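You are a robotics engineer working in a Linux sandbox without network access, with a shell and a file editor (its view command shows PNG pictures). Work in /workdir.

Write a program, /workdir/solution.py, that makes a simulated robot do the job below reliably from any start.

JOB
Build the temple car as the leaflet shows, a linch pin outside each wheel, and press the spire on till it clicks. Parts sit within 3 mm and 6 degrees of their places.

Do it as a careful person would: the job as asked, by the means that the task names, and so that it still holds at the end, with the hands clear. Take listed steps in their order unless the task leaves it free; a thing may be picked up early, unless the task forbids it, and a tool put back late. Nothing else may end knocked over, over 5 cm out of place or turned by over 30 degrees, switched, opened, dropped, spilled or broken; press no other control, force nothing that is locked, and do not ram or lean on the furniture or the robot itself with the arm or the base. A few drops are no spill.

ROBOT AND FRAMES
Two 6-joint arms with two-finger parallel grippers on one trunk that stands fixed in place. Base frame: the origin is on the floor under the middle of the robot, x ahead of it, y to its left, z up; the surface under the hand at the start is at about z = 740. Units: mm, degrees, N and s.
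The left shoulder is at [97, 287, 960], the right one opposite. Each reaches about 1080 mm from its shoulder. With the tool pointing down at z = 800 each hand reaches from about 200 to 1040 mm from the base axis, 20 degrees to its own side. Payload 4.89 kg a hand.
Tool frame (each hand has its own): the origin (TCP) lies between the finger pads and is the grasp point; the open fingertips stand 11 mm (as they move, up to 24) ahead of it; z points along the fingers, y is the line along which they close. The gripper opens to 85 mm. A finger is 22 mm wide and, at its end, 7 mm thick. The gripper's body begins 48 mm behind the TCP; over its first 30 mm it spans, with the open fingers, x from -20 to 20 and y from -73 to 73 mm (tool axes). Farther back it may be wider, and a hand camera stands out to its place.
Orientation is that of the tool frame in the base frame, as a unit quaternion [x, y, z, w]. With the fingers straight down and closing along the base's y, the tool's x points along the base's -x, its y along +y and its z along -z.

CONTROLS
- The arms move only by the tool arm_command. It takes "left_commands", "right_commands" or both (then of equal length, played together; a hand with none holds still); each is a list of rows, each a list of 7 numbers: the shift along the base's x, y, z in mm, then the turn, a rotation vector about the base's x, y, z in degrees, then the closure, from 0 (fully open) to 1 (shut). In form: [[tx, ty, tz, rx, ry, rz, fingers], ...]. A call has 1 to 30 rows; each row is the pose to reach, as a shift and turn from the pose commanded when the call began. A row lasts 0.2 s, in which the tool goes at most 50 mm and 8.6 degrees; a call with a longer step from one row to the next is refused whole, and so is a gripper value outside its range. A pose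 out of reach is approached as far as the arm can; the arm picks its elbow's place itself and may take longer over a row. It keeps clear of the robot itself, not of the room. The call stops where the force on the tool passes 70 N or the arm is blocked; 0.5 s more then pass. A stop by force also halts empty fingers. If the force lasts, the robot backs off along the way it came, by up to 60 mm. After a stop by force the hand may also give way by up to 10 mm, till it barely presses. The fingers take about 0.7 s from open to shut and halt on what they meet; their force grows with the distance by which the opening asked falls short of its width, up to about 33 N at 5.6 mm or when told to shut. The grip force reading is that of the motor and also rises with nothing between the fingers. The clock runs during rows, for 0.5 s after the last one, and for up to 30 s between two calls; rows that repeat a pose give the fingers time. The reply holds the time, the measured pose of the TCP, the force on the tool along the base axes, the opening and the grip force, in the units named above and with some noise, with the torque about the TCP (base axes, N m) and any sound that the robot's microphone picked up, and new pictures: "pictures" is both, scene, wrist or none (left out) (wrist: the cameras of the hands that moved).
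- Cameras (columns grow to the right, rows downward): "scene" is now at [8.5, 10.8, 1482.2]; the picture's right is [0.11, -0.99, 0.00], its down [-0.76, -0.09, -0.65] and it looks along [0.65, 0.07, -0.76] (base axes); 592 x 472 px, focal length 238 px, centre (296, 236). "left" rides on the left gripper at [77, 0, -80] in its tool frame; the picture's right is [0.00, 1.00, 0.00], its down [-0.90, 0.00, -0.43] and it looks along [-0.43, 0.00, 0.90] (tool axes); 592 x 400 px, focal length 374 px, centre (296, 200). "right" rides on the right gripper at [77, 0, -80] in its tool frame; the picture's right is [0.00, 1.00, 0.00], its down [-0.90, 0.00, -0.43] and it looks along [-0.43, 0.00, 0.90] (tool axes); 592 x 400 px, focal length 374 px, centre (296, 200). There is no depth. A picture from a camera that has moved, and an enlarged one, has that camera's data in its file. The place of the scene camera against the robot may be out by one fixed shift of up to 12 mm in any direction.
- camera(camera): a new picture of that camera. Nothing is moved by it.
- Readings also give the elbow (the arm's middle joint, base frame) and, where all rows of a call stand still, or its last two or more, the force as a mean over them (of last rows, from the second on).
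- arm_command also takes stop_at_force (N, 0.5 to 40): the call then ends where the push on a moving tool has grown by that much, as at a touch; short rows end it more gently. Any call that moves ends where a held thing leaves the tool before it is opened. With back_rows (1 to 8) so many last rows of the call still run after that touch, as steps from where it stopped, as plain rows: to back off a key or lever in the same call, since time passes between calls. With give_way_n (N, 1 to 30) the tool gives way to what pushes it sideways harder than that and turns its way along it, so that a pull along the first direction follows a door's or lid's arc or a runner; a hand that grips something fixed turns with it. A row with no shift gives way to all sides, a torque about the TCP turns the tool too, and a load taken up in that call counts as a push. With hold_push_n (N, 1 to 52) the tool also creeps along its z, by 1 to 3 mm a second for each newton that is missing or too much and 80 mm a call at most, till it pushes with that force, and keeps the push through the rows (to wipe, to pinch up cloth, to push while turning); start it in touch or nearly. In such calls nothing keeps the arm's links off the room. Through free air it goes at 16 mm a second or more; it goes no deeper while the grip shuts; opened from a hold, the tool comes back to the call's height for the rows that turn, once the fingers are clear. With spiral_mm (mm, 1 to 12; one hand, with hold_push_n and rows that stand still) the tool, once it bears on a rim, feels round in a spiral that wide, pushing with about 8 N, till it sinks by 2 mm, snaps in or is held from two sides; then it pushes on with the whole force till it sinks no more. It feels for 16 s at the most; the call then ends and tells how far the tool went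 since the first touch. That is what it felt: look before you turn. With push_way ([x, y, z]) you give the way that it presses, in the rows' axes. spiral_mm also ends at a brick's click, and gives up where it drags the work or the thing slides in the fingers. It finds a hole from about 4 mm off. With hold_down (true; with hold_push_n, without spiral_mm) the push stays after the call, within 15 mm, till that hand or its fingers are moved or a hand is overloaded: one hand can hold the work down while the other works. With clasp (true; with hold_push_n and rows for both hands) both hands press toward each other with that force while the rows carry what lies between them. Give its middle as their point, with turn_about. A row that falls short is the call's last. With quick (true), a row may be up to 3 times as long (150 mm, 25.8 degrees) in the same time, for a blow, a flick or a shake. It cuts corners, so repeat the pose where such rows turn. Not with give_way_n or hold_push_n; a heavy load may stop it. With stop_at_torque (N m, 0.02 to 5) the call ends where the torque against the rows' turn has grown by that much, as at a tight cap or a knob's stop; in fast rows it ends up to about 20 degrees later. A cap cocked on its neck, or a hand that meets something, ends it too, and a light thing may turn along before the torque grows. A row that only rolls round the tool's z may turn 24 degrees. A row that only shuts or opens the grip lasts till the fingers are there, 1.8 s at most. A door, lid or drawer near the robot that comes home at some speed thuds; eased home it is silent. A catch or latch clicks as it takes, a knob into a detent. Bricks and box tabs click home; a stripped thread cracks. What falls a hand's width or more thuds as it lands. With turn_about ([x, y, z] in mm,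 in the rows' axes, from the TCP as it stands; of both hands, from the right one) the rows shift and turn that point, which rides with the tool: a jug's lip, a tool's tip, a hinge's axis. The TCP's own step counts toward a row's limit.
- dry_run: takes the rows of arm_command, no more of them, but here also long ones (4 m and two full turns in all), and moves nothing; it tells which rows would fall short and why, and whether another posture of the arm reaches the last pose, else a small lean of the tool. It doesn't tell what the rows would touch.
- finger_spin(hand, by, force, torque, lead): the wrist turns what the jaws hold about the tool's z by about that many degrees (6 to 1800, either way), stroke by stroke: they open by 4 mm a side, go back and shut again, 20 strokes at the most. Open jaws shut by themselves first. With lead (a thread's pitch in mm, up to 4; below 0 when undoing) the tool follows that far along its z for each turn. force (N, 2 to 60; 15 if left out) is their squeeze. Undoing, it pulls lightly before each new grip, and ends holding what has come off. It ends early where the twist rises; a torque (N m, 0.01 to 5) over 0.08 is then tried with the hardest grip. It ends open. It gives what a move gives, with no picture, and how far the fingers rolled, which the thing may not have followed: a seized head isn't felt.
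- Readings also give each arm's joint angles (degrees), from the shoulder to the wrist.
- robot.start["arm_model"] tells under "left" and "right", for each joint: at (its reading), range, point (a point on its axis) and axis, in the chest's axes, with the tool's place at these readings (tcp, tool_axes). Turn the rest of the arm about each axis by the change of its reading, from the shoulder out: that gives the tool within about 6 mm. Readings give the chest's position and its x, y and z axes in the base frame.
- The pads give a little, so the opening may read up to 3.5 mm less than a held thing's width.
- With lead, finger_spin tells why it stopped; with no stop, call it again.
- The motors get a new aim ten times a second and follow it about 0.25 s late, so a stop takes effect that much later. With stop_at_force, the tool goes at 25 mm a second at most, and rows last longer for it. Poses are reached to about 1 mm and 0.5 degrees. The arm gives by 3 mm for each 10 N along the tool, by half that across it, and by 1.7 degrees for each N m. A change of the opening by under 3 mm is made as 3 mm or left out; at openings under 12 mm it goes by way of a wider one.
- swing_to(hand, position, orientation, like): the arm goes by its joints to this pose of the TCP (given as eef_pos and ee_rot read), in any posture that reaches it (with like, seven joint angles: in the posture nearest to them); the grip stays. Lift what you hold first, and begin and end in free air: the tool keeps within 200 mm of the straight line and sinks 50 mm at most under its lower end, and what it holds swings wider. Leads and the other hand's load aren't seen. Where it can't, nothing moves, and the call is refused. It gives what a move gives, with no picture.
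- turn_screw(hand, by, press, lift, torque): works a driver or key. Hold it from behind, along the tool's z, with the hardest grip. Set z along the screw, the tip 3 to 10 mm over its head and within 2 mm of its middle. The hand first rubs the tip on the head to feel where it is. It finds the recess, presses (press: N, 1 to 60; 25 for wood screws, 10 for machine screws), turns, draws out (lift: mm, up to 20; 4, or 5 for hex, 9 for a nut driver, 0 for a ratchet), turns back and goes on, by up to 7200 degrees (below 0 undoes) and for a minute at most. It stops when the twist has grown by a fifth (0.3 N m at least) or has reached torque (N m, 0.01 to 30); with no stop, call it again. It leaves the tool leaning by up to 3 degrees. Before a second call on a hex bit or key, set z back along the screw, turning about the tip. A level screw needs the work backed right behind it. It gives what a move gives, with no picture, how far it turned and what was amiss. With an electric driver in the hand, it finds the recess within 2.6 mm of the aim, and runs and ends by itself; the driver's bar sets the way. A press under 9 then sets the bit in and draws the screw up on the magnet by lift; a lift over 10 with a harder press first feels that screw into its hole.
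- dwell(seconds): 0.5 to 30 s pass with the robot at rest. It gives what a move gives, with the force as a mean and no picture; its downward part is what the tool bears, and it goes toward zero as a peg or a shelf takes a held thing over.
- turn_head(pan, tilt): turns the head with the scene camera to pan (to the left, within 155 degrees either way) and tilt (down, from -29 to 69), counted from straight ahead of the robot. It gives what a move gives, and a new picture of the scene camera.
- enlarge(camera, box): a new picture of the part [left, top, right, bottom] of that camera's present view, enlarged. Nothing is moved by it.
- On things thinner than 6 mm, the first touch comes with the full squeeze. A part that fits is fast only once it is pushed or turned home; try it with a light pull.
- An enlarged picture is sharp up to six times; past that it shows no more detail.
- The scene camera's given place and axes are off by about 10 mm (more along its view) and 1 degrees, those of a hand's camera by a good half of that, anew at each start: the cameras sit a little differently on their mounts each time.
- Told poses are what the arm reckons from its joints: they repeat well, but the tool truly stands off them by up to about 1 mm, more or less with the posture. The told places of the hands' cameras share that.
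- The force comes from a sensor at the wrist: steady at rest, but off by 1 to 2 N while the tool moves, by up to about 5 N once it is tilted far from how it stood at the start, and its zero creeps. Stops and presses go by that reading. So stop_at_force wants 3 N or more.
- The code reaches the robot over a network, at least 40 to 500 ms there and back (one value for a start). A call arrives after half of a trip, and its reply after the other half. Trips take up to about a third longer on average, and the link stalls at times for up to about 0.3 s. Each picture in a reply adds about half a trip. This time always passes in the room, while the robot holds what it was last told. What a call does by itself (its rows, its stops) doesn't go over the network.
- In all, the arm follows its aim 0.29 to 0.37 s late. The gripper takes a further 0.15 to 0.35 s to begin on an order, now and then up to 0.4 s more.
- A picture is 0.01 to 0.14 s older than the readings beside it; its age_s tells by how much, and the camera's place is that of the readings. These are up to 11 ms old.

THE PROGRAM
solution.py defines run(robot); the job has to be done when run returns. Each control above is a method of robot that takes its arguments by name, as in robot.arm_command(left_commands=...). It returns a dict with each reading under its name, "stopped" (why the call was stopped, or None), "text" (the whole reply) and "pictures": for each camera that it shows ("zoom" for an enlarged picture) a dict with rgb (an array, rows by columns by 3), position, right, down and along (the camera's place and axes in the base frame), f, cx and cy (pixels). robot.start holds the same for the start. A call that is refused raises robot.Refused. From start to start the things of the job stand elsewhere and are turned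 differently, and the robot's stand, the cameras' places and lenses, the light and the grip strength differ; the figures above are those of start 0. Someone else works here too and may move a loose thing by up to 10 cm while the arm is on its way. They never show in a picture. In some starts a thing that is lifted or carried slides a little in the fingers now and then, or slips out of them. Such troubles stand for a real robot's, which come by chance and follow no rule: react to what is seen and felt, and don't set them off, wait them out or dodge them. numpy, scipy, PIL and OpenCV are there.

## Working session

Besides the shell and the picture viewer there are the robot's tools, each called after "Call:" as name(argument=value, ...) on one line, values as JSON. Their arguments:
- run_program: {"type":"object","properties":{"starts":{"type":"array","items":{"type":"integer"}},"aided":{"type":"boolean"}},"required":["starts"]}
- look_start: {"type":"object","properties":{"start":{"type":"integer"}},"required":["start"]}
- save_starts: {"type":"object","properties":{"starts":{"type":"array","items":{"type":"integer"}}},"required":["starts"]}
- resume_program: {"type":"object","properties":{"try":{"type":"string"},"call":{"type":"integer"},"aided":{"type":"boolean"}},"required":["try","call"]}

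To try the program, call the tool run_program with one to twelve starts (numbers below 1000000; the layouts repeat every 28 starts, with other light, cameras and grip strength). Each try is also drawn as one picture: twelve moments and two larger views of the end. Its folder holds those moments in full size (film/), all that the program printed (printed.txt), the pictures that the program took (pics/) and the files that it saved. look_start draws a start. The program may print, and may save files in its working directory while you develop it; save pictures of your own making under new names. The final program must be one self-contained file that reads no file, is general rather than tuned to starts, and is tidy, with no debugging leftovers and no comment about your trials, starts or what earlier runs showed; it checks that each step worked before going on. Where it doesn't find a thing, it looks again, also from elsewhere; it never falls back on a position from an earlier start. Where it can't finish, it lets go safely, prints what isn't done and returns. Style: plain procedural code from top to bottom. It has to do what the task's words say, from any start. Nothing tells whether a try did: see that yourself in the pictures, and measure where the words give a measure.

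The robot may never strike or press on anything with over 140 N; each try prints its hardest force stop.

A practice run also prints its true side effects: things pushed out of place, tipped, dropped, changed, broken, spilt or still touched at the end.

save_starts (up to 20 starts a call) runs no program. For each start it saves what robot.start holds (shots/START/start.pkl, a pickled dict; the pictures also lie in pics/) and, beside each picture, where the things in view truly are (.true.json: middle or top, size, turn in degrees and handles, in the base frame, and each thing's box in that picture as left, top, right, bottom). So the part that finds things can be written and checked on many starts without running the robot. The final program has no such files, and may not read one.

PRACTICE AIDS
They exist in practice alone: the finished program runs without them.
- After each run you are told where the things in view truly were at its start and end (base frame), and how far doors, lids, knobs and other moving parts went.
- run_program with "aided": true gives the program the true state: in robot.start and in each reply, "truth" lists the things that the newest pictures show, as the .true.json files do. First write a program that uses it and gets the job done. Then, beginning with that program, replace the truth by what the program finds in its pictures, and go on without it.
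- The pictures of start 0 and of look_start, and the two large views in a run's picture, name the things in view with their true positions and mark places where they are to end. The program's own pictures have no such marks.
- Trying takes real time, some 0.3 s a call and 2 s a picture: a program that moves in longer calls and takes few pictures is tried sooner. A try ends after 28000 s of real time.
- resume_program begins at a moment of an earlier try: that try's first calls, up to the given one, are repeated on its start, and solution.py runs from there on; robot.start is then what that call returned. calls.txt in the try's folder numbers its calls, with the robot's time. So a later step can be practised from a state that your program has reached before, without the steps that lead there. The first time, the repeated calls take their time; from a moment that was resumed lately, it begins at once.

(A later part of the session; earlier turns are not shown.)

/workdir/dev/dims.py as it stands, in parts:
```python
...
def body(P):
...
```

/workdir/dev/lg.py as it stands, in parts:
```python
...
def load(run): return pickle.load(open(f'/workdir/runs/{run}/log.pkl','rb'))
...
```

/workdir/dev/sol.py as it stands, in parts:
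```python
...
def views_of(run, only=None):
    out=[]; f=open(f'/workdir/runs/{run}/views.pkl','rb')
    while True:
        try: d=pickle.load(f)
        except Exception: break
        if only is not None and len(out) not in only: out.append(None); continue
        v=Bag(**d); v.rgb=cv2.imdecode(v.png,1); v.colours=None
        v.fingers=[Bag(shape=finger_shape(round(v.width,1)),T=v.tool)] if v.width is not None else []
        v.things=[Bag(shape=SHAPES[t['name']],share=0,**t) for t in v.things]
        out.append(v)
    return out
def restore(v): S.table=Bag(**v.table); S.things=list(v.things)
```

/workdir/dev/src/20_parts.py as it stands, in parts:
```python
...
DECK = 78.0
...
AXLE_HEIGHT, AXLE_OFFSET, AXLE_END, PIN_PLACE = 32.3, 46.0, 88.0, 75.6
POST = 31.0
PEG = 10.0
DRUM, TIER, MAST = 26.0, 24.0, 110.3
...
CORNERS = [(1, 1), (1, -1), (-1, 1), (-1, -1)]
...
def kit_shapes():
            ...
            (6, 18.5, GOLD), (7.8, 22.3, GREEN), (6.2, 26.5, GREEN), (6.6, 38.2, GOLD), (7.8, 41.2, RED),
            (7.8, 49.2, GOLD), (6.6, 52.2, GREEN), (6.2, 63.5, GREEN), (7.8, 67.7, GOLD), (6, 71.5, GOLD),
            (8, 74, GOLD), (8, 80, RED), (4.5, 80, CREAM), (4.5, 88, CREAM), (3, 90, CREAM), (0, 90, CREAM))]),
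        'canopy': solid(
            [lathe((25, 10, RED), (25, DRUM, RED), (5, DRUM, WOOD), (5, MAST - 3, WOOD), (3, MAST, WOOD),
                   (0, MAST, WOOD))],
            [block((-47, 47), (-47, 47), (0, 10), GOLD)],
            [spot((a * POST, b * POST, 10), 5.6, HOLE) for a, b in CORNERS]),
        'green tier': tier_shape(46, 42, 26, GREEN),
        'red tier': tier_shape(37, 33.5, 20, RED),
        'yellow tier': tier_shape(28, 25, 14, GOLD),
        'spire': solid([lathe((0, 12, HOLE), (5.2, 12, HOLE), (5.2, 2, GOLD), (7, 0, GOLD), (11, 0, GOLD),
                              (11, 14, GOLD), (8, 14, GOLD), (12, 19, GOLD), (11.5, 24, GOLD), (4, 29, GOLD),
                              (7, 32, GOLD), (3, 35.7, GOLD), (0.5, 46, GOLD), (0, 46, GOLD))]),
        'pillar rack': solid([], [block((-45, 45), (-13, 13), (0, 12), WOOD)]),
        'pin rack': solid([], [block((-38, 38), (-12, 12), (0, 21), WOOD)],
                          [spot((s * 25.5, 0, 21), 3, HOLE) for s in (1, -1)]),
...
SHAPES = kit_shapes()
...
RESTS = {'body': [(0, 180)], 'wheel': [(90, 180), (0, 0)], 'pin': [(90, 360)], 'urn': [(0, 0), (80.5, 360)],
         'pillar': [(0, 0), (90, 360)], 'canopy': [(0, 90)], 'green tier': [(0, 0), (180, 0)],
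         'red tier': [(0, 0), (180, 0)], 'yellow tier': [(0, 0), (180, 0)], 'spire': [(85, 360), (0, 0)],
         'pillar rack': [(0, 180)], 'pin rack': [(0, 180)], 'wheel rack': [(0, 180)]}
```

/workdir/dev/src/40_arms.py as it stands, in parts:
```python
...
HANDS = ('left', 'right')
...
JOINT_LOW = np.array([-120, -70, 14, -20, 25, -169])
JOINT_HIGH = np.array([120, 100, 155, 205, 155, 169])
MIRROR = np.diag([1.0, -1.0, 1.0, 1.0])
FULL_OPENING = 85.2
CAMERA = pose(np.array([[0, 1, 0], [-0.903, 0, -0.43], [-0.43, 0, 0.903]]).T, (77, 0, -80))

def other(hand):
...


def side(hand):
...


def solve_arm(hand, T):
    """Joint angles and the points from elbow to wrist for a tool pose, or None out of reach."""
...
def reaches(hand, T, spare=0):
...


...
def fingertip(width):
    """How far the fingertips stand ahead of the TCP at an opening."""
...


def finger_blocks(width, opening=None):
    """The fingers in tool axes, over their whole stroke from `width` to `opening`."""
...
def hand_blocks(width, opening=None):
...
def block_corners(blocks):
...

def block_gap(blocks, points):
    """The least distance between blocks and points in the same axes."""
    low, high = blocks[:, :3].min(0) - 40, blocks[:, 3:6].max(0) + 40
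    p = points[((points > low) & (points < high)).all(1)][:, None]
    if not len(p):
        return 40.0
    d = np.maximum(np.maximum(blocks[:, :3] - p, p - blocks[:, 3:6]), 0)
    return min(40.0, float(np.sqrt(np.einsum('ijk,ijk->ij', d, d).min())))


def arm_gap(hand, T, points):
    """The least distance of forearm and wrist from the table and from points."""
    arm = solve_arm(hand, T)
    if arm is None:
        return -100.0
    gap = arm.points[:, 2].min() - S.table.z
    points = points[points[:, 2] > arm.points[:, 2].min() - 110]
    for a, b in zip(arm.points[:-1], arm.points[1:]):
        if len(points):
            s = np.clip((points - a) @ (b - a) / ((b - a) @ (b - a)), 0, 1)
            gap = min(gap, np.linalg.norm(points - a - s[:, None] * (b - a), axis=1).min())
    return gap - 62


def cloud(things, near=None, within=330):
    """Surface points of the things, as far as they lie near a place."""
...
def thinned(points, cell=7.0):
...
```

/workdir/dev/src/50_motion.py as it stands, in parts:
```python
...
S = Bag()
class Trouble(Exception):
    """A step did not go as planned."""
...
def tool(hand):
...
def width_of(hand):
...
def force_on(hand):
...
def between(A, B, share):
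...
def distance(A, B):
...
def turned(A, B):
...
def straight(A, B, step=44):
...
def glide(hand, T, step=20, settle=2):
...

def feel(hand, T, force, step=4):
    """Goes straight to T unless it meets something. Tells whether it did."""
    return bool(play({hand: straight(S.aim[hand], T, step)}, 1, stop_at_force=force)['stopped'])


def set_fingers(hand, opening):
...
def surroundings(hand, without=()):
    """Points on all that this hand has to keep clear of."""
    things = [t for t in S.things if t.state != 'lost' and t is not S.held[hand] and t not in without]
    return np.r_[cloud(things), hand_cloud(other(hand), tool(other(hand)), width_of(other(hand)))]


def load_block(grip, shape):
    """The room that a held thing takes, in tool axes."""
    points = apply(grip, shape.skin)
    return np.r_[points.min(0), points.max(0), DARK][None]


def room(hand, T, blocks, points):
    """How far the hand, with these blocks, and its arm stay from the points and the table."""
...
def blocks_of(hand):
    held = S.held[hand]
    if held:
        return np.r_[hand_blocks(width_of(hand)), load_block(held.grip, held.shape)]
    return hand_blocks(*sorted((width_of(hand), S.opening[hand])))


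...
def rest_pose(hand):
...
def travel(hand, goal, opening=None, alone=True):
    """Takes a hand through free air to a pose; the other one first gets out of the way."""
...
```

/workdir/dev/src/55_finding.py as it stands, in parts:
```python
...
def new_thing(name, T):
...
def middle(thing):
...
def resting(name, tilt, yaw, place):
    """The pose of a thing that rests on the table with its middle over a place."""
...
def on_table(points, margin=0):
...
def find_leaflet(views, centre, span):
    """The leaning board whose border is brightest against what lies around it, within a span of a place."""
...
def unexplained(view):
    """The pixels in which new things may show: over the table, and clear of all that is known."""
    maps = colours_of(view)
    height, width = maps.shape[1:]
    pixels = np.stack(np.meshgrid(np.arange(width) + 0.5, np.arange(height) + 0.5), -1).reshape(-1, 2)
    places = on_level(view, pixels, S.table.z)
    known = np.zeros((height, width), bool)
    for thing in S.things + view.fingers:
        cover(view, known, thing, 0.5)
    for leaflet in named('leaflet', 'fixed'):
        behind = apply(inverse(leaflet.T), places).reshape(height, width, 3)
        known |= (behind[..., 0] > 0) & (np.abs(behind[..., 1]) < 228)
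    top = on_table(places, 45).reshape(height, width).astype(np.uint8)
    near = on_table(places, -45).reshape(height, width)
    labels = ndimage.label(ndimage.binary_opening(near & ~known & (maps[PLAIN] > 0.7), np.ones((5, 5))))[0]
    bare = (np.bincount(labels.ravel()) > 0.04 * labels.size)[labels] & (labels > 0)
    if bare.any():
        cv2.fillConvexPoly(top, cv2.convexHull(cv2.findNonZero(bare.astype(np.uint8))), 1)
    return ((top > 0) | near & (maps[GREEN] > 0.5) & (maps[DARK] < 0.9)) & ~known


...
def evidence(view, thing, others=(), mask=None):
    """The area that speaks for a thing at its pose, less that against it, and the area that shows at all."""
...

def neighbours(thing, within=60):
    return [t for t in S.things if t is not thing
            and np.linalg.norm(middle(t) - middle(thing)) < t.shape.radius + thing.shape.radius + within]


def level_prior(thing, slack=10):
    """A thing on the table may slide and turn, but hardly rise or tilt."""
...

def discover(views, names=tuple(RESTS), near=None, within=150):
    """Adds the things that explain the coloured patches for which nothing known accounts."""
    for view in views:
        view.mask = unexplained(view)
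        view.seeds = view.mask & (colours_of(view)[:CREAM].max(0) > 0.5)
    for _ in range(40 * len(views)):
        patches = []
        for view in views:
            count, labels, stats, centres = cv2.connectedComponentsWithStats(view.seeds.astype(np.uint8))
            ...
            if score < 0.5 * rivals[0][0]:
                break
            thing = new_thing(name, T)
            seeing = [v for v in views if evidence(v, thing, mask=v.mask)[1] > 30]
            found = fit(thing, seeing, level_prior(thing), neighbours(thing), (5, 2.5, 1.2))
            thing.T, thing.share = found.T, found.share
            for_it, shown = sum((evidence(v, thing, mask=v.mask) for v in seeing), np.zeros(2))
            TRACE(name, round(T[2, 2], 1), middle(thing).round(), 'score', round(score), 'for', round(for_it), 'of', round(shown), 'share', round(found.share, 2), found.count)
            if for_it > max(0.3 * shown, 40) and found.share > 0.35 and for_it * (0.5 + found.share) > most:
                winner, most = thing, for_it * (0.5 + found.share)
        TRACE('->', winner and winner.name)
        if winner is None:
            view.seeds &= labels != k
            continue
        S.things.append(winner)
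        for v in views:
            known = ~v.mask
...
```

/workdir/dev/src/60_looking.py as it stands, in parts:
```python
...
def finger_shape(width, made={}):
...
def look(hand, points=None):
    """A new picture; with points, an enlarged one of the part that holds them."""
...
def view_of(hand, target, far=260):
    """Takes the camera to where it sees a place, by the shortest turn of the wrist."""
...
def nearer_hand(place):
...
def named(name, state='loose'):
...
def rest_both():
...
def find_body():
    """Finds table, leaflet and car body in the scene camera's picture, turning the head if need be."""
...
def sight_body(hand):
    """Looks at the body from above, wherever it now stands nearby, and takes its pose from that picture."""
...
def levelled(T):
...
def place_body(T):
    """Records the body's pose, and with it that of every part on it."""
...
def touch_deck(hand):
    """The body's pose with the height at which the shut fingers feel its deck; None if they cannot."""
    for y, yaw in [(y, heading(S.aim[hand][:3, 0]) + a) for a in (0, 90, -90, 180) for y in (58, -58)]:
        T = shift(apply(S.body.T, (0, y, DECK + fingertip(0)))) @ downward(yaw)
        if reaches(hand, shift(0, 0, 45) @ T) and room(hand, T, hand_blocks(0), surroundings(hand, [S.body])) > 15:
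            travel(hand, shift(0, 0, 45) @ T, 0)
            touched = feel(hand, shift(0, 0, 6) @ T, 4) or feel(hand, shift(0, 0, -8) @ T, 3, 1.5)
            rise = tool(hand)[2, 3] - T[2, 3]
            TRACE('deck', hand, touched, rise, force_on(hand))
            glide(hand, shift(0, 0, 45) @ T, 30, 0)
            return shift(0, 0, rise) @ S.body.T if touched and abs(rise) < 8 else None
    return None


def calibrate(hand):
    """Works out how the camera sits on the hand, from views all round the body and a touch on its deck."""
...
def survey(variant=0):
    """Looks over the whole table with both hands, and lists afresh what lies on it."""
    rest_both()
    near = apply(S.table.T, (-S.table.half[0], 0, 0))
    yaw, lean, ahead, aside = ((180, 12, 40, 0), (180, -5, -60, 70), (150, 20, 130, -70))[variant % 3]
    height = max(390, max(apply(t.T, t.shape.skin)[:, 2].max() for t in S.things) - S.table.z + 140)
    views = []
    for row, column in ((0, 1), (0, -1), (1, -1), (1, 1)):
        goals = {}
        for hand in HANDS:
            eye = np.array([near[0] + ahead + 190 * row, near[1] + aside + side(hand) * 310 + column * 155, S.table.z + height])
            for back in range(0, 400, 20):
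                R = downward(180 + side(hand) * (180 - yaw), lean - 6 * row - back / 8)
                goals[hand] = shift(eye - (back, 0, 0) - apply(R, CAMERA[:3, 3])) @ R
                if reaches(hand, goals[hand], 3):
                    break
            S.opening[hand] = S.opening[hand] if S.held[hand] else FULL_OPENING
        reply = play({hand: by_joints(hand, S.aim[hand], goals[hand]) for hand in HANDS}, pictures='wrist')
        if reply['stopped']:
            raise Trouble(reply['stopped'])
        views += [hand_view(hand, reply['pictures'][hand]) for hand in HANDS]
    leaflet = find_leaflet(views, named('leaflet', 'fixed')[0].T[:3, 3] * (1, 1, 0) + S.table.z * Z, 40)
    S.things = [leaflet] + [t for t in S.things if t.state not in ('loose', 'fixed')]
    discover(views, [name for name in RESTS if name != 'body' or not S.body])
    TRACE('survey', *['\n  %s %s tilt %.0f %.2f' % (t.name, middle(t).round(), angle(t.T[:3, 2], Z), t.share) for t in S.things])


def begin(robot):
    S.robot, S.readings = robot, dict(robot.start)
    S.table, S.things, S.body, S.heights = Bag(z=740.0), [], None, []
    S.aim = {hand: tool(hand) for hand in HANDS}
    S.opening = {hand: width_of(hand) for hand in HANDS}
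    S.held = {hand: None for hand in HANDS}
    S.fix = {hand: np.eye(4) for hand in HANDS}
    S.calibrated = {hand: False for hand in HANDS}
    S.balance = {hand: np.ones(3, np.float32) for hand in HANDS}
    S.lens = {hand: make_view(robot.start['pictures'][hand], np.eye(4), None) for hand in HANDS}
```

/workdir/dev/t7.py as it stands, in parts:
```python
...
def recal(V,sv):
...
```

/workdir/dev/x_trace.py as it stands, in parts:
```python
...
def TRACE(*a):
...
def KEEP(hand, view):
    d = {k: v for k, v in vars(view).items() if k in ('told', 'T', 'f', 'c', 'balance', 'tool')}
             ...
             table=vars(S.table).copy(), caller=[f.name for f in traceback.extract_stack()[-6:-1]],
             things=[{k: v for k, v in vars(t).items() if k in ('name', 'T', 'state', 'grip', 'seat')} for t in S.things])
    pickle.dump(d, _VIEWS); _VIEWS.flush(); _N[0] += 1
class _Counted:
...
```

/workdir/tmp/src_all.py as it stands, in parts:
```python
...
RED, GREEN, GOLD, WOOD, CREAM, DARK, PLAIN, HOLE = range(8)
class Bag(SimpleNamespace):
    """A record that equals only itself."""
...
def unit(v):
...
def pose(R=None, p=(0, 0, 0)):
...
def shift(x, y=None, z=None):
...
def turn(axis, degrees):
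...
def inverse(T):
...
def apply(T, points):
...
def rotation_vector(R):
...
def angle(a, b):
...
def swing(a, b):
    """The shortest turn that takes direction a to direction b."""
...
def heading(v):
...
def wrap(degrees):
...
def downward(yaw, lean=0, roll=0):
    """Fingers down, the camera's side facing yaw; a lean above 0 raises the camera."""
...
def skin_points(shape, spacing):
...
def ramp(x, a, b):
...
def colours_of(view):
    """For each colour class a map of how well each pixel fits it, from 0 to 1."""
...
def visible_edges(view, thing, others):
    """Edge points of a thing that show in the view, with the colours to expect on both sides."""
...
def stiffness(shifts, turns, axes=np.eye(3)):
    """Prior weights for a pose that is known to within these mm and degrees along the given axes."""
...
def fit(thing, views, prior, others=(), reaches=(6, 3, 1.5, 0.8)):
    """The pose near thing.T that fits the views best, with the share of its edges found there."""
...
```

```bash
cd /workdir/dev; python3 t7.py -v 008_start8 > ../tmp/o1.txt & python3 t7.py -v 008_start12 > ../tmp/o2.txt; wait; cd ../tmp; grep -E "^(urn|spire|pin |pillar [01]|-> None)" o1.txt | grep -v "pin rack" | cut -c1-90; echo; grep -E "^(urn|spire|pin |pillar [01]|-> None)" o2.txt | grep -v "pin rack" | cut -c1-90
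```

```text
urn 0.2 [ 786. -321.  756.] score 1567 for 3619 of 4626 share 0.67 18
-> None
pillar 1.0 [ 630. -328.  787.] score 283 for 497 of 949 share 0.9 30
-> None
urn 1.0 [656. -44. 766.] score 733 for 1407 of 2120 share 0.0 0
spire 0.1 [654. -40. 753.] score 691 for 1064 of 1877 share 0.25 24
spire 1.0 [660. -46. 763.] score 677 for 1039 of 1403 share 0.67 6
urn 0.2 [657. -50. 756.] score 555 for 545 of 2725 share 0.4 15
spire 0.1 [ 765. -498.  753.] score 705 for 1385 of 1959 share 0.52 97
urn 1.0 [ 763. -507.  766.] score 511 for 662 of 2020 share 0.39 51
spire 1.0 [ 768. -508.  763.] score 471 for 847 of 1262 share 0.52 25
urn 0.2 [ 763. -511.  756.] score 386 for 135 of 2721 share 0.36 97
pillar 1.0 [630. 232. 787.] score 474 for 323 of 991 share 0.67 30
pillar 1.0 [690. 231. 787.] score 461 for 492 of 1062 share 0.72 32
pillar 0.0 [691. 219. 748.] score 259 for -441 of 1385 share 0.04 56
-> None
pillar 1.0 [ 690. -331.  787.] score 201 for 360 of 735 share 0.93 28
spire 0.1 [ 706. -361.  753.] score 110 for -70 of 507 share 0.23 22
pin 0.0 [739.  98. 746.] score 487 for 1253 of 1675 share 0.94 132
pin 0.0 [736. 349. 746.] score 394 for 862 of 1493 share 0.79 28
pin 0.0 [ 903. -143.  746.] score 286 for 1017 of 1321 share 1.0 149
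pin 0.0 [653.  37. 746.] score 266 for 473 of 677 share 0.0 0
-> None
pin 0.0 [654.  36. 746.] score 210 for 484 of 677 share 0.0 0
-> None
spire 1.0 [655. -39. 763.] score 130 for 35 of 254 share 0.0 0
-> None
pin 0.0 [ 699. -405.  746.] score 32 for 17 of 128 share 0.0 17
-> None
pin 0.0 [653. -57. 746.] score 17 for -68 of 77 share 0.08 12
-> None
pin 0.0 [ 685. -345.  746.] score 41 for -62 of 192 share 0.0 13
-> None

urn 0.2 [ 659. -449.  756.] score 1509 for 3517 of 4452 share 0.22 36
urn 1.0 [ 662. -435.  766.] score 1234 for 1630 of 3833 share 0.35 17
urn 1.0 [ 542. -170.  766.] score 1377 for 1813 of 2632 share 1.0 18
urn 0.2 [ 545. -168.  756.] score 1298 for 1386 of 3125 share 0.0 27
spire 0.1 [ 542. -168.  753.] score 1194 for 1377 of 2162 share 0.09 32
spire 1.0 [ 542. -178.  763.] score 1047 for 1263 of 1735 share 0.0 0
pillar 1.0 [531. 179. 787.] score 605 for 788 of 1089 share 0.79 47
spire 0.1 [ 696. -524.  753.] score 1050 for 1362 of 3018 share 0.25 139
spire 1.0 [ 700. -535.  763.] score 964 for 1276 of 2283 share 0.5 26
urn 0.2 [ 698. -522.  756.] score 815 for 544 of 4374 share 0.26 136
urn 1.0 [ 702. -533.  766.] score 742 for 1313 of 3338 share 0.46 50
-> None
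pillar 1.0 [ 530. -370.  787.] score 280 for -402 of 1023 share 0.09 46
-> None
pillar 1.0 [531. 181. 787.] score 527 for 723 of 1003 share 0.79 47
pillar 1.0 [591. 182. 787.] score 518 for 615 of 1027 share 0.93 29
-> None
pillar 1.0 [ 532. -380.  787.] score 363 for 405 of 1035 share 0.42 45
pillar 1.0 [ 591. -376.  787.] score 237 for 123 of 945 share 0.53 19
-> None
pin 0.0 [785.  90. 746.] score 345 for 1016 of 1394 share 0.95 173
pin 0.0 [ 586. -449.  746.] score 353 for -48 of 698 share 0.64 22
-> None
-> None
pin 0.0 [541.  17. 746.] score 300 for 244 of 754 share 0.92 13
pin 0.0 [ 765. -245.  746.] score 323 for 976 of 1588 share 0.74 235
pin 0.0 [ 586. -449.  746.] score 239 for -31 of 702 share 0.64 22
-> None
pin 0.0 [ 786. -446.  746.] score 42 for 42 of 60 share 0.0 0
-> None
spire 1.0 [ 704. -541.  763.] score 67 for 40 of 151 share 0.73 11
pin 0.0 [ 710. -552.  746.] score 44 for -147 of 373 share 0.22 131
-> None
-> None
-> None
pin 0.0 [ 717. -542.  746.] score 47 for -3 of 366 share 0.37 114
-> None
-> None
-> None
-> None
```

```bash
cd /workdir/dev; python3 - <<'EOF'
p='src/40_arms.py'; s=open(p).read()
s=s.replace("CAMERA = pose(np.array([[0, 1, 0], [-0.903, 0, -0.43], [-0.43, 0, 0.903]]).T, (77, 0, -80))","CAMERA = shift(77, 0, -80) @ turn('y', -25.46) @ turn('z', 90)")
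open(p,'w').write(s)
p='src/55_finding.py'; s=open(p).read()
s=s.replace('''        maps = colours_of(view)
        view.gains = (1.5 * maps - 0.5 - 0.5 * maps[PLAIN] * (1 - maps)) * (1 - maps[DARK] * (1 - maps))
''','''        maps = colours_of(view)
        fits = maps.copy()
        for due, seen, share in ((GOLD, WOOD, 0.65), (WOOD, GOLD, 0.4), (CREAM, WOOD, 0.6), (WOOD, CREAM, 0.4)):
            fits[due] = np.maximum(fits[due], share * maps[seen])
        view.gains = (1.5 * fits - 0.5 - 0.5 * maps[PLAIN] * (1 - fits)) * (1 - maps[DARK] * (1 - fits))
''')
s=s.replace("            if for_it > max(0.3 * shown, 40) and found.share > 0.35 and for_it * (0.5 + found.share) > most:",
"            agreement = for_it / max(shown, 0.3 * shape_area(thing))\n            if min(agreement, found.share) > 0.25 and agreement + found.share > 0.85 and for_it * (0.5 + found.share) > most:")
s=s.replace("def neighbours(","""def shape_area(thing):
    return np.prod(np.sort(np.ptp(thing.shape.skin, axis=0))[1:])


def neighbours(""")
open(p,'w').write(s)
p='sol.py'; s=open(p).read()
s=s.replace("v=Bag(**d);","v=Bag(**d)\n        for M in (v.T,v.told): u,_,w=np.linalg.svd(M[:3,:3]); M[:3,:3]=u@w\n       ")
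open(p,'w').write(s)
EOF
python3 -c "
from sol import *
print(CAMERA.round(3))"
(python3 t7.py 008_start1 008_start6 008_start8 > ../tmp/o1.txt &  python3 t7.py 008_start10 008_start12 > ../tmp/o2.txt; wait); cat ../tmp/o1.txt ../tmp/o2.txt
```

```text
[[  0.     -0.903  -0.43   77.   ]
 [  1.      0.      0.      0.   ]
 [  0.     -0.43    0.903 -80.   ]
 [  0.      0.      0.      1.   ]]
008_start1 18s 26 maxerr 2.8 [(0.5, 'pin rack'), (0.57, 'wheel'), (0.58, 'yellow tier')] MISS [] EXTRA [('spire', [696.0, -150.0, 753.0], 0.53)]
008_start6 20s 26 maxerr 2.4 [(0.65, 'wheel rack'), (0.72, 'wheel rack'), (0.73, 'wheel rack')] MISS [] EXTRA [('spire', [846.0, -401.0, 752.0], 0.78)]
008_start8 18s 25 maxerr 2.4 [(0.67, 'wheel rack'), (0.68, 'wheel rack'), (0.72, 'pin rack')] MISS [] EXTRA [('yellow tier', [783.0, -316.0, 752.0], 0.82), ('spire', [764.0, -499.0, 753.0], 0.64)]
008_start10 18s 26 maxerr 3.6 [(0.6, 'wheel rack'), (0.67, 'wheel rack'), (0.69, 'wheel rack')] MISS [] EXTRA [('spire', [701.0, -266.0, 753.0], 0.67)]
008_start12 21s 26 maxerr 3.3 [(0.6, 'wheel rack'), (0.63, 'wheel rack'), (0.65, 'wheel rack')] MISS [] EXTRA [('spire', [704.0, -536.0, 763.0], 0.53)]
```

```bash
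cd /workdir/dev; python3 - <<'EOF'
p='src/20_parts.py'; s=open(p).read()
s+='''

def grip(use, way, height, width, depth, offset=0):
    """A way to hold a part: at a height on its z, the fingertips `depth` past that place."""
    axes = {'top': turn('x', 180), 'side': turn('y', -90), 'other side': turn('y', 90),
            'ends': turn('y', 90) @ turn('z', 90), 'other ends': turn('y', 90) @ turn('z', -90)}[way]
    return Bag(use=use, frame=shift(0, 0, height) @ axes @ shift(offset, 0, 0), width=width, depth=depth)


def side_grips(use, height, width, depth):
    return [grip(use, way, height, width, depth) for way in ('side', 'other side')]


# The first grip is the one for mounting; 'give' grips leave room for it; 'spare' ones only move the part.
GRIPS = {
    'wheel': [grip('mount', 'side', 0, 57.5, 8, 5), grip('give', 'top', 0, 57.5, 7),
              grip('spare', 'side', 0, 57.5, 5), grip('spare', 'ends', 0, 12, -13)],
    'pin': [grip('mount', 'top', 29, 11.8, 5.5, 4), *side_grips('give', 5, 4.7, 6), *side_grips('spare', 33, 11.8, 6),
            *side_grips('spare', -2, 4.7, 6), grip('spare', 'ends', 17.5, 35, 6), grip('spare', 'other ends', 17.5, 35, 6)],
    'urn': [grip('mount', 'top', 24, 31.5, 7), *side_grips('give', -1, 23.4, 8), *side_grips('spare', 26, 31.5, 8)],
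    'pillar': [grip('mount', 'top', 73, 15.8, 8), *side_grips('give', 33, 15.6, 7), *side_grips('give', 16, 15.8, 7),
               *side_grips('spare', 70, 15.8, 7)],
    'canopy': [grip('mount', 'top', 82, 10, 12)],
    'green tier': [grip('mount', 'top', 20, 52, 5)],
    'red tier': [grip('mount', 'top', 20, 40, 5)],
    'yellow tier': [grip('mount', 'top', 20, 28, 5)],
    'spire': [grip('mount', 'top', 21, 23.8, 5), *side_grips('give', 0, 22, 8), *side_grips('spare', 22, 23.8, 8),
              grip('spare', 'ends', 23, 46, 8), grip('spare', 'other ends', 23, 46, 8)],
}


def leaflet_steps():
    """The places on the body in the leaflet's order; each part goes in against its own z, for `stroke` mm."""
    roof = DECK + 70
    places = [('wheel', shift(a * 56.5, b * AXLE_OFFSET, AXLE_HEIGHT) @ turn('y', 90 * a), 42.5) for a, b in CORNERS]
    places += [('pin', shift(a * PIN_PLACE, b * AXLE_OFFSET, AXLE_HEIGHT - 12), 19) for a, b in CORNERS]
    places += [('urn', shift(0, 0, DECK - 12), 12)]
    places += [('pillar', shift(a * POST, b * POST, DECK - PEG), PEG) for a, b in CORNERS]
    places += [('canopy', shift(0, 0, roof), PEG)]
    places += [(name, shift(0, 0, roof + DRUM + k * TIER), MAST - DRUM - k * TIER)
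               for k, name in enumerate(('green tier', 'red tier', 'yellow tier', 'spire'))]
    return [Bag(name=name, seat=seat, stroke=stroke, part=None) for name, seat, stroke in places]
'''
open(p,'w').write(s)

p='src/40_arms.py'; s=open(p).read()
a=s.index("def block_gap("); b=s.index("def arm_gap(")
s=s[:a]+'''def block_gaps(blocks, points):
    """How far each point is from the blocks, up to 40 mm; all in the same axes."""
    gaps = np.full(len(points), 40.0)
    near = ((points > blocks[:, :3].min(0) - 40) & (points < blocks[:, 3:6].max(0) + 40)).all(1)
    p = points[near][:, None]
    d = np.maximum(np.maximum(blocks[:, :3] - p, p - blocks[:, 3:6]), 0)
    gaps[near] = np.minimum(40, np.sqrt(np.einsum('ijk,ijk->ij', d, d).min(1)))
    return gaps


def block_gap(blocks, points):
    return float(block_gaps(blocks, points).min(initial=40))


def swept(blocks, way):
    """The room that blocks take while they move along a way."""
    return blocks + np.r_[np.minimum(way, 0), np.maximum(way, 0), 0]


'''+s[b:]
s=s.replace("-169])","-171])").replace("155, 169])","155, 171])")
open(p,'w').write(s)

p='src/55_finding.py'; s=open(p).read()
s=s.replace("""            agreement = for_it / max(shown, 0.3 * shape_area(thing))
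            if min(agreement, found.share) > 0.25 and agreement + found.share > 0.85 and for_it * (0.5 + found.share) > most:""",
"""            if convincing(for_it / max(shown, 0.3 * shape_area(thing)), found.share) and for_it * (0.5 + found.share) > most:""")
s=s.replace("def discover(","""def convincing(agreement, share):
    return min(agreement, share) > 0.25 and agreement + share > 0.85


def discover(""")
s+='''

def confirm(view, thing):
    """Refits a thing that should show in the view. Tells whether it is there; None if too little of it shows."""
    others = neighbours(thing, 120)
    if evidence(view, thing, others)[1] < 0.3 * shape_area(thing):
        return None
    found = fit(thing, [view], level_prior(thing, 6), others, (5, 2.5, 1.2, 0.8))
    if found.share < 0.6 and thing.state == 'loose':
        leaning = fit(found, [view], stiffness([4, 4, 3], [8, 8, 8]), others, (4, 2.5, 1.2, 0.8))
        if leaning.share > max(0.7, found.share + 0.2) and apply(leaning.T, thing.shape.skin)[:, 2].min() > S.table.z - 1.5:
            found = leaning
    for_it, shown = evidence(view, found, others)
    TRACE('confirm', thing.name, middle(found).round(1), 'moved', (middle(found) - middle(thing)).round(1), 'agree', for_it / max(shown, 1), 'share', found.share, found.count)
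    if not convincing(for_it / max(shown, 1), found.share):
        return False
    thing.T, thing.share = found.T, found.share
    return True


def review(view, near, within=110):
    """Brings the list of things on the table up to date around a place."""
    for thing in [t for t in S.things if t.state in ('loose', 'fixed') and t.name != 'leaflet']:
        if np.linalg.norm((middle(thing) - near)[:2]) < within and confirm(view, thing) is False:
            for_it, shown = evidence(view, thing, neighbours(thing, 120))
            if thing.state == 'loose' or for_it < 0:
                S.things.remove(thing)
    discover([view], [name for name in RESTS if name != 'body'], near, within + 30)
'''
open(p,'w').write(s)

p='src/50_motion.py'; s=open(p).read()
s=s.replace("if t.state != 'lost' and t is not S.held[hand] and t not in without]","if t is not S.held[hand] and t not in without]")
s=s.replace("load_block(held.grip, held.shape)","load_block(held.hold, held.shape)").replace("def load_block(grip, shape):","def load_block(hold, shape):").replace("points = apply(grip, shape.skin)","points = apply(hold, shape.skin)")
s=s.replace('''        if reply['stopped']:
            break
        done = end''','''        for hand in HANDS:
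            if S.held[hand]:
                S.held[hand].T = tool(hand) @ S.held[hand].hold
        if reply['stopped']:
            break
        done = end''')
s=s.replace('''def feel(hand, T, force, step=4):
    """Goes straight to T unless it meets something. Tells whether it did."""
    return bool(play({hand: straight(S.aim[hand], T, step)}, 1, stop_at_force=force)['stopped'])
''','''def feel(hand, stops, force, step=5):
    """Goes straight from stop to stop unless it meets something. Tells whether it did."""
    way = [T for A, B in zip([S.aim[hand]] + stops, stops) for T in straight(A, B, step)]
    return bool(play({hand: way}, 1, stop_at_force=force)['stopped'])
''')
open(p,'w').write(s)
p='src/60_looking.py'; s=open(p).read()
s=s.replace("feel(hand, shift(0, 0, 6) @ T, 4) or feel(hand, shift(0, 0, -8) @ T, 3, 1.5)","feel(hand, [shift(0, 0, 6) @ T], 4) or feel(hand, [shift(0, 0, -8) @ T], 3, 1.5)")
s=s.replace("""    S.table, S.things, S.body, S.heights = Bag(z=740.0), [], None, []
""","""    S.table, S.things, S.body, S.heights, S.site = Bag(z=740.0), [], None, [], None
    S.slots = leaflet_steps()
""")
open(p,'w').write(s)
EOF
sed -i "s/'grip', 'seat'/'hold', 'seat'/" x_trace.py
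cat > src/70_handling.py <<'EOF'
# ---------------------------------------------------------------- picking up, putting down, handing over

HOVER = 85.0


def obstacles(near, without=()):
    """The things around a place, their surface points, and which thing each point belongs to."""
    things = [t for t in S.things if t not in without and t.state != 'held']
    clouds = [cloud([t], near, 330 if t.name == 'leaflet' or t.T[2, 3] > S.table.z + 60 else 230) for t in things]
    return Bag(things=things, points=np.concatenate(clouds),
               owner=np.repeat(np.arange(len(things)), [len(c) for c in clouds]))


def assess(hand, poses, blocks, around, least=1.5):
    """What it costs to use the room of these blocks at the first pose, and the loose things in the way; or None."""
    arms = [solve_arm(hand, T) for T in poses]
    if not all(reaches(hand, T) for T in poses) or abs(arms[0].joints[5] - arms[-1].joints[5]) > 90:
        return None
    gaps = block_gaps(blocks, apply(inverse(poses[0]), around.points))
    in_way = [around.things[k] for k in np.unique(around.owner[gaps < least])]
    if any(t.state != 'loose' for t in in_way) or arm_gap(hand, poses[0], around.points[::5]) < 12:
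        return None
    spare = min(np.minimum(arm.joints - JOINT_LOW, JOINT_HIGH - arm.joints).min() for arm in arms)
    twist = abs(arms[0].joints[5] - solve_arm(hand, S.aim[hand]).joints[5])
    return Bag(hand=hand, T=poses[0], in_way=in_way, gap=gaps.min(initial=40),
               cost=10 * len(in_way) + 12 / (1 + max(least, gaps.min(initial=40))) + 3 / (1 + spare) + twist / 250)


def spins_for(T, tool_z, rolls=(0,), step=15):
    """Turns about a part's z: all round for a tool along that axis, else those that bring the fingers down."""
    if abs(tool_z[2]) > 0.7:
        return [(spin, 0) for spin in range(0, 360, step)]
    return [(heading(-T[2, :3]) - heading(tool_z) + roll, roll) for roll in rolls]


def opening_for(width, play=11):
    return min(FULL_OPENING, max(width + play, 13))


def grasps(thing, hand, uses):
    """All workable ways for a hand to pick a thing up with a grip of these uses, the best first."""
    around, found = obstacles(middle(thing), [thing]), []
    slanted = 'spare' in uses
    for T in [thing.T, thing.T @ turn('x', 180)][:1 + (thing.name == 'wheel')]:
        for held in [g for g in GRIPS[thing.name] if g.use in uses]:
            for spin, roll in spins_for(T, held.frame[:3, 2], (0, 12, -12, 25, -25), 30 if slanted else 15):
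                for lean in (0, 14, -14, 28, -28) if slanted else (0,):
                    C = T @ turn('z', spin) @ held.frame @ turn('y', lean)
                    option = C[2, 2] < -0.8 and grasp_at(thing, hand, held, C, around)
                    if option:
                        option.cost += abs(lean) / 7 + abs(roll) / 12 + 1.5 * (held.use == 'spare')
                        option.hold = inverse(option.T) @ T
                        found.append(option)
    return sorted(found, key=lambda option: option.cost)


def grasp_at(thing, hand, held, C, around):
    """The grasp at a contact frame, as deep and as wide open as the table and the neighbours allow."""
    if not reaches(hand, C @ shift(0, 0, held.depth - fingertip(held.width)), -3):
        return None
    best = None
    for play in (11, 7):
        opening = opening_for(held.width, play)
        fingers = finger_blocks(held.width + 2.5, opening)
        for less in np.arange(0, max(held.depth - 2.4, 0.1), 0.5):
            T = C @ shift(0, 0, held.depth - less - fingertip(held.width))
            if apply(T, block_corners(fingers))[:, 2].min() > S.table.z + 1.4 \
                    and block_gap(fingers, apply(inverse(T) @ thing.T, thing.shape.skin)) > 0.2:
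                option = assess(hand, [T, T @ shift(0, 0, -HOVER)], swept(hand_blocks(held.width, opening), -HOVER * Z), around)
                if option and (best is None or option.cost + 0.6 < best.cost):
                    best = option
                    best.cost += 0.2 * less + 0.6 * (play < 11)
                    best.thing, best.grip, best.opening = thing, held, opening
                break
        if best and best.gap > 6:
            break
    return best


def holds(hand):
    """Whether the fingers are still on the thing that they took."""
    return S.held[hand] is not None and abs(width_of(hand) + 1 - S.held[hand].width) < 3.5


def check_load(hand):
    """Measures how the held thing sits in the fingers."""
    thing = S.held[hand]
    if not holds(hand):
        raise Trouble('the %s has slipped out of the fingers' % thing.name)
    for margin, reach in ((5, (4, 2, 1, 0.6)), (20, (12, 6, 3, 1.5, 0.8))):
        corners = block_corners(load_block(thing.hold, thing.shape) + np.r_[[-margin] * 3, [margin] * 3, 0])
        view = look(hand, apply(tool(hand), corners))
        thing.T = view.tool @ thing.hold
        prior = stiffness([margin, 0.5, margin], [0.5, margin / 2, 2], view.tool[:3, :3])
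        found = fit(thing, [view], prior, [t for t in S.things if t is not thing], reach)
        change = inverse(view.tool) @ found.T @ inverse(thing.hold)
        TRACE('load', thing.name, 'share', found.share, found.count, 'moved', apply(change, apply(thing.hold, thing.shape.centre)) - apply(thing.hold, thing.shape.centre), np.degrees(rotation_vector(change)), 'w', width_of(hand))
        if found.share > 0.55 and found.count > 25:
            thing.T, thing.hold = found.T, inverse(view.tool) @ found.T
            return
    raise Trouble('the %s is not seen in the fingers' % thing.name)


def close_on(hand, thing, hold, width):
    set_fingers(hand, 0)
    if abs(width_of(hand) + 1 - width) > 3.5:
        felt = width_of(hand)
        set_fingers(hand, opening_for(max(felt, width)))
        raise Trouble('the fingers shut to %.0f mm on the %s' % (felt, thing.name))
    thing.state, thing.hold, thing.width, S.held[hand] = 'held', hold, width_of(hand) + 1, thing


def let_go(hand, state, play=9, rise=60):
    """Opens the fingers and draws them back."""
    thing, S.held[hand] = S.held[hand], None
    thing.state = state
    set_fingers(hand, opening_for(width_of(hand), play))
    glide(hand, S.aim[hand] @ shift(0, 0, -rise), 12, 1)


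def pick(option, uses):
    """Goes to a thing, looks at it again and picks it up. Tells whether it was still as planned."""
    hand, thing = option.hand, option.thing
    for _ in range(3):
        travel(hand, option.T @ shift(0, 0, -HOVER), option.opening)
        review(look(hand), middle(thing))
        S.last_seen = middle(thing)
        options = [o for o in grasps(thing, hand, uses) if not o.in_way] if thing in S.things else []
        if not options:
            return False
        hover = option.T
        option = min(options, key=lambda o: o.cost + turned(o.T, hover) / 30)
        if distance(option.T, hover) < 15 and turned(option.T, hover) < 17:
            break
    TRACE('pick', hand, thing.name, middle(thing).round(1), option.grip.use, 'gap', option.gap, 'open', option.opening, 'yaw', heading(option.T[:3, 0]), 'slant', angle(option.T[:3, 2], -Z))
    thing.tries += 1
    S.opening[hand] = option.opening
    if feel(hand, [option.T @ shift(0, 0, -55), option.T], 5) and distance(tool(hand), option.T) > 2:
        raise Trouble('the fingers met something on the way to the %s' % thing.name)
    close_on(hand, thing, option.hold, option.grip.width)
    glide(hand, shift(0, 0, 40) @ S.aim[hand], 8)
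    check_load(hand)
    return True


def free_places(thing, keep_clear):
    """Places on the table with room around them, outside the car's site, the handiest first."""
    grid = np.stack(np.meshgrid(np.arange(400, 950, 20.0), np.arange(-620, 621, 20.0), [S.table.z]), -1).reshape(-1, 3)
    grid = grid[on_table(grid, thing.shape.radius + 30)]
    taken = thinned(cloud([t for t in S.things if t is not thing]) * (1, 1, 0))
    space = cKDTree(taken[:, :2]).query(grid[:, :2])[0] - thing.shape.radius
    clear = cKDTree(keep_clear[:, :2]).query(grid[:, :2])[0] - thing.shape.radius
    far = np.linalg.norm(grid - middle(thing), axis=1)
    cost = far / 150 + 4 * ramp(space, 45, 10) + ramp(clear, 40, 10) + 2 * ~on_table(grid, 90)
    return [grid[k] for k in np.argsort(cost) if space[k] > 10 and clear[k] > 10]


def put_down(hand, also_for=None):
    """Sets the held thing down at a free place, if need be one that another hand reaches too."""
    thing = S.held[hand]
    tilt = min((tilt for tilt, _ in RESTS[thing.name] + [(180, 0)] * (thing.name == 'wheel')),
               key=lambda tilt: abs(tilt - angle(thing.T[:3, 2], Z)))
    upright = swing(thing.T[:3, 2], turn('z', heading(thing.T[:3, 2]))[:3, :3] @ turn('y', tilt)[:3, 2])
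    shaped = upright @ pose(thing.T[:3, :3]) @ shift(-thing.shape.centre)
    height = S.table.z - apply(shaped, thing.shape.skin)[:, 2].min()
    blocks = swept(hand_blocks(thing.width - 1, opening_for(thing.width)), -HOVER * Z)
    for place in free_places(thing, site_points())[:400]:
        above = shift(place[0], place[1], S.table.z + 130) @ downward(180)
        if not all(reaches(h, above, 8) for h in {hand, also_for or hand}):
            continue
        around = obstacles(place)
        poses = [shift(place[0], place[1], height) @ turn('z', a) @ shaped @ inverse(thing.hold) for a in range(0, 360, 30)]
        options = [assess(hand, [T, T @ shift(0, 0, -HOVER)], blocks, around, 6) for T in poses]
        options = [o for o in options if o and not o.in_way]
        if options:
            break
    else:
        raise Trouble('there is no free place for the %s' % thing.name)
    T = min(options, key=lambda o: o.cost).T
    seat = T @ thing.hold
    TRACE('put down', thing.name, place)
    travel(hand, shift(0, 0, 45) @ T)
    check_load(hand)
    T = seat @ inverse(thing.hold)
    feel(hand, [shift(0, 0, 5) @ T], 4) or feel(hand, [shift(0, 0, -0.5) @ T], 3, 2)
    if not holds(hand):
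        raise Trouble('the %s has slipped out of the fingers' % thing.name)
    thing.T = resting(thing.name, tilt, heading(thing.T[:3, 2] if tilt % 180 else thing.T[:3, 0]), middle(thing))
    let_go(hand, 'loose')


def move_aside(thing, also_for=None, depth=0):
    """Takes a thing to a free place with any grip, or first what is in the way of that."""
    uses = ('mount', 'give', 'spare')
    options = sorted((o for hand in HANDS for o in grasps(thing, hand, uses)[:1]), key=lambda o: o.cost)
    TRACE('move aside', thing.name, middle(thing).round(), len(options))
    if not options or depth > 2:
        thing.tries += 1
        raise Trouble('the %s cannot be gripped where it lies' % thing.name)
    if options[0].in_way:
        move_aside(options[0].in_way[0], None, depth + 1)
    elif pick(options[0], uses):
        put_down(options[0].hand, also_for)


def meetings(giver):
    """Poses of both hands in which the other one can take the held thing by its mounting grip, the best first."""
    thing, taker = S.held[giver], other(giver)
    held = GRIPS[thing.name][0]
    opening = opening_for(held.width, 14)
    giving = swept(hand_blocks(thing.width - 1, opening_for(thing.width)), -50 * Z)
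    taking = swept(hand_blocks(held.width, opening), -60 * Z)
    giver_skin = skin_points(Bag(lathes=[], blocks=giving), 3)
    across = heading(apply(inverse(thing.hold), Y) - inverse(thing.hold)[:3, 3])
    pairs = []
    for flip in [np.eye(4), turn('x', 180)][:1 + (thing.name == 'wheel')]:
        for spin in range(0, 360, 90):
            M = thing.hold @ turn('z', across + spin) @ flip @ held.frame @ shift(0, 0, held.depth - fingertip(held.width))
            if block_gap(taking, apply(inverse(M), giver_skin)) > 2.5:
                pairs.append((M, inverse(M) @ thing.hold @ turn('z', across + spin) @ flip))
    points = thinned(cloud([t for t in S.things if t is not thing]), 10)
    car = cKDTree(cloud([S.body])[::9, :2])
    places = [np.array([x, y, S.table.z + z]) for z in (70, 100, 135, 180, 240) for x in range(460, 800, 55) for y in range(-270, 271, 60)]
    places = sorted((p for p in places if on_table(p, 50)), key=lambda p: p[2] / 40 + abs(p[1]) / 200 + abs(p[0] - 600) / 200
                    + 2 * ramp(car.query(p[:2])[0], 70, 20) + 1.5 * (not on_table(p, 110)))
    for place in places:
        found = []
        for M, hold in pairs:
            down, over = unit(Z + M[:3, 2]), unit(Z - M[:3, 2])
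            for yaw in (0, 25, -25):
                level = np.c_[-side(giver) * Y, -Z, side(giver) * X]
                G = pose(turn('z', yaw)[:3, :3] @ level @ np.c_[over, down, np.cross(over, down)].T)
                G = shift(place - apply(G @ thing.hold, thing.shape.centre)) @ G
                poses = [(giver, G, giving), (taker, G @ M, taking)]
                if all(reaches(h, P, 8) for h, T, _ in poses for P in (T, T @ shift(0, 0, -60))) \
                        and all(room(h, T, blocks, points) > 22 for h, T, blocks in poses):
                    twist = abs(solve_arm(taker, G @ M).joints[5]) / 200
                    found.append(Bag(giver=G, taker=G @ M, hold=hold, opening=opening, cost=abs(yaw) / 25 + twist))
        if found:
            return min(found, key=lambda meeting: meeting.cost)
    raise Trouble('there is no room to hand the %s over' % thing.name)


def hand_over(giver):
    """Turns the held thing for mounting, by passing it to the other hand."""
    thing, taker = S.held[giver], other(giver)
    meeting = meetings(giver)
    TRACE('meeting', giver, meeting.giver[:3, 3].round(), meeting.giver[:3, 0], meeting.taker[:3, 0])
    relative = inverse(meeting.giver @ thing.hold) @ meeting.taker
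    travel(giver, meeting.giver)
    check_load(giver)
    travel(taker, thing.T @ relative @ shift(0, 0, -60), meeting.opening, alone=False)
    view = look(taker, block_corners(load_block(thing.T, thing.shape) + (-8, -8, -8, 8, 8, 8, 0)))
    fingers = Bag(shape=finger_shape(round(width_of(giver), 1)), T=tool(giver))
    found = fit(thing, [view], stiffness([1, 1, 1], [0.5, 0.5, 0.5]), [fingers], (3, 1.5, 0.8))
    TRACE('taker sees', found.share, found.count, found.T[:3, 3] - thing.T[:3, 3])
    goal = (found.T if found.share > 0.5 else thing.T) @ relative
    if not holds(giver):
        raise Trouble('the %s has slipped out of the fingers' % thing.name)
    if feel(taker, [goal @ shift(0, 0, -35), goal], 5) and distance(tool(taker), goal) > 2.5:
        raise Trouble('the hands met while handing the %s over' % thing.name)
    close_on(taker, thing, meeting.hold, GRIPS[thing.name][0].width)
    let_go(giver, 'held', 11, 50)
    check_load(taker)
EOF
cat > src/75_site.py <<'EOF'
# ---------------------------------------------------------------- room for the work around the body

# Half length, half width and lower height of the room, in the body's axes, that the hands need and that it takes.
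WORK_ROOM = [(121, 70, 0), (121, 99, 18), (130, 128, 72), (215, 72, 112)]
BODY_ROOM = [(41, 56, 0), (46, 62, 18), (92, 62, 18 + 5), (46, 82, 40)]


def room_points(half_x, half_y):
    return np.stack(np.meshgrid(np.linspace(-half_x, half_x, int(half_x / 3.5)),
                                np.linspace(-half_y, half_y, int(half_y / 3.5)), [0]), -1).reshape(-1, 3)


def site_points():
    """Where nothing may be put down: around the body, and on its way to the site."""
    site = S.body.T if S.site is None else S.site
    return thinned(np.concatenate([apply(between(S.body.T, site, share), room_points(125, 115))
                                   for share in np.linspace(0, 1, 8)]), 10)


def occupancy(things, height, cell=3.0):
    """A map of the table with one bit for each thing, set where it stands higher than this."""
    bits = np.zeros((int(2400 / cell), int(1800 / cell)), np.int64)
    for k, thing in enumerate(things):
        p = apply(thing.T, thing.shape.skin)
        cells = ((p[p[:, 2] > S.table.z + height, :2] + (0, 1200)) / cell).astype(int)
        for step in np.argwhere(np.ones((3, 3))) - 1:
            bits[cells[:, 1] + step[1], cells[:, 0] + step[0]] |= 1 << k
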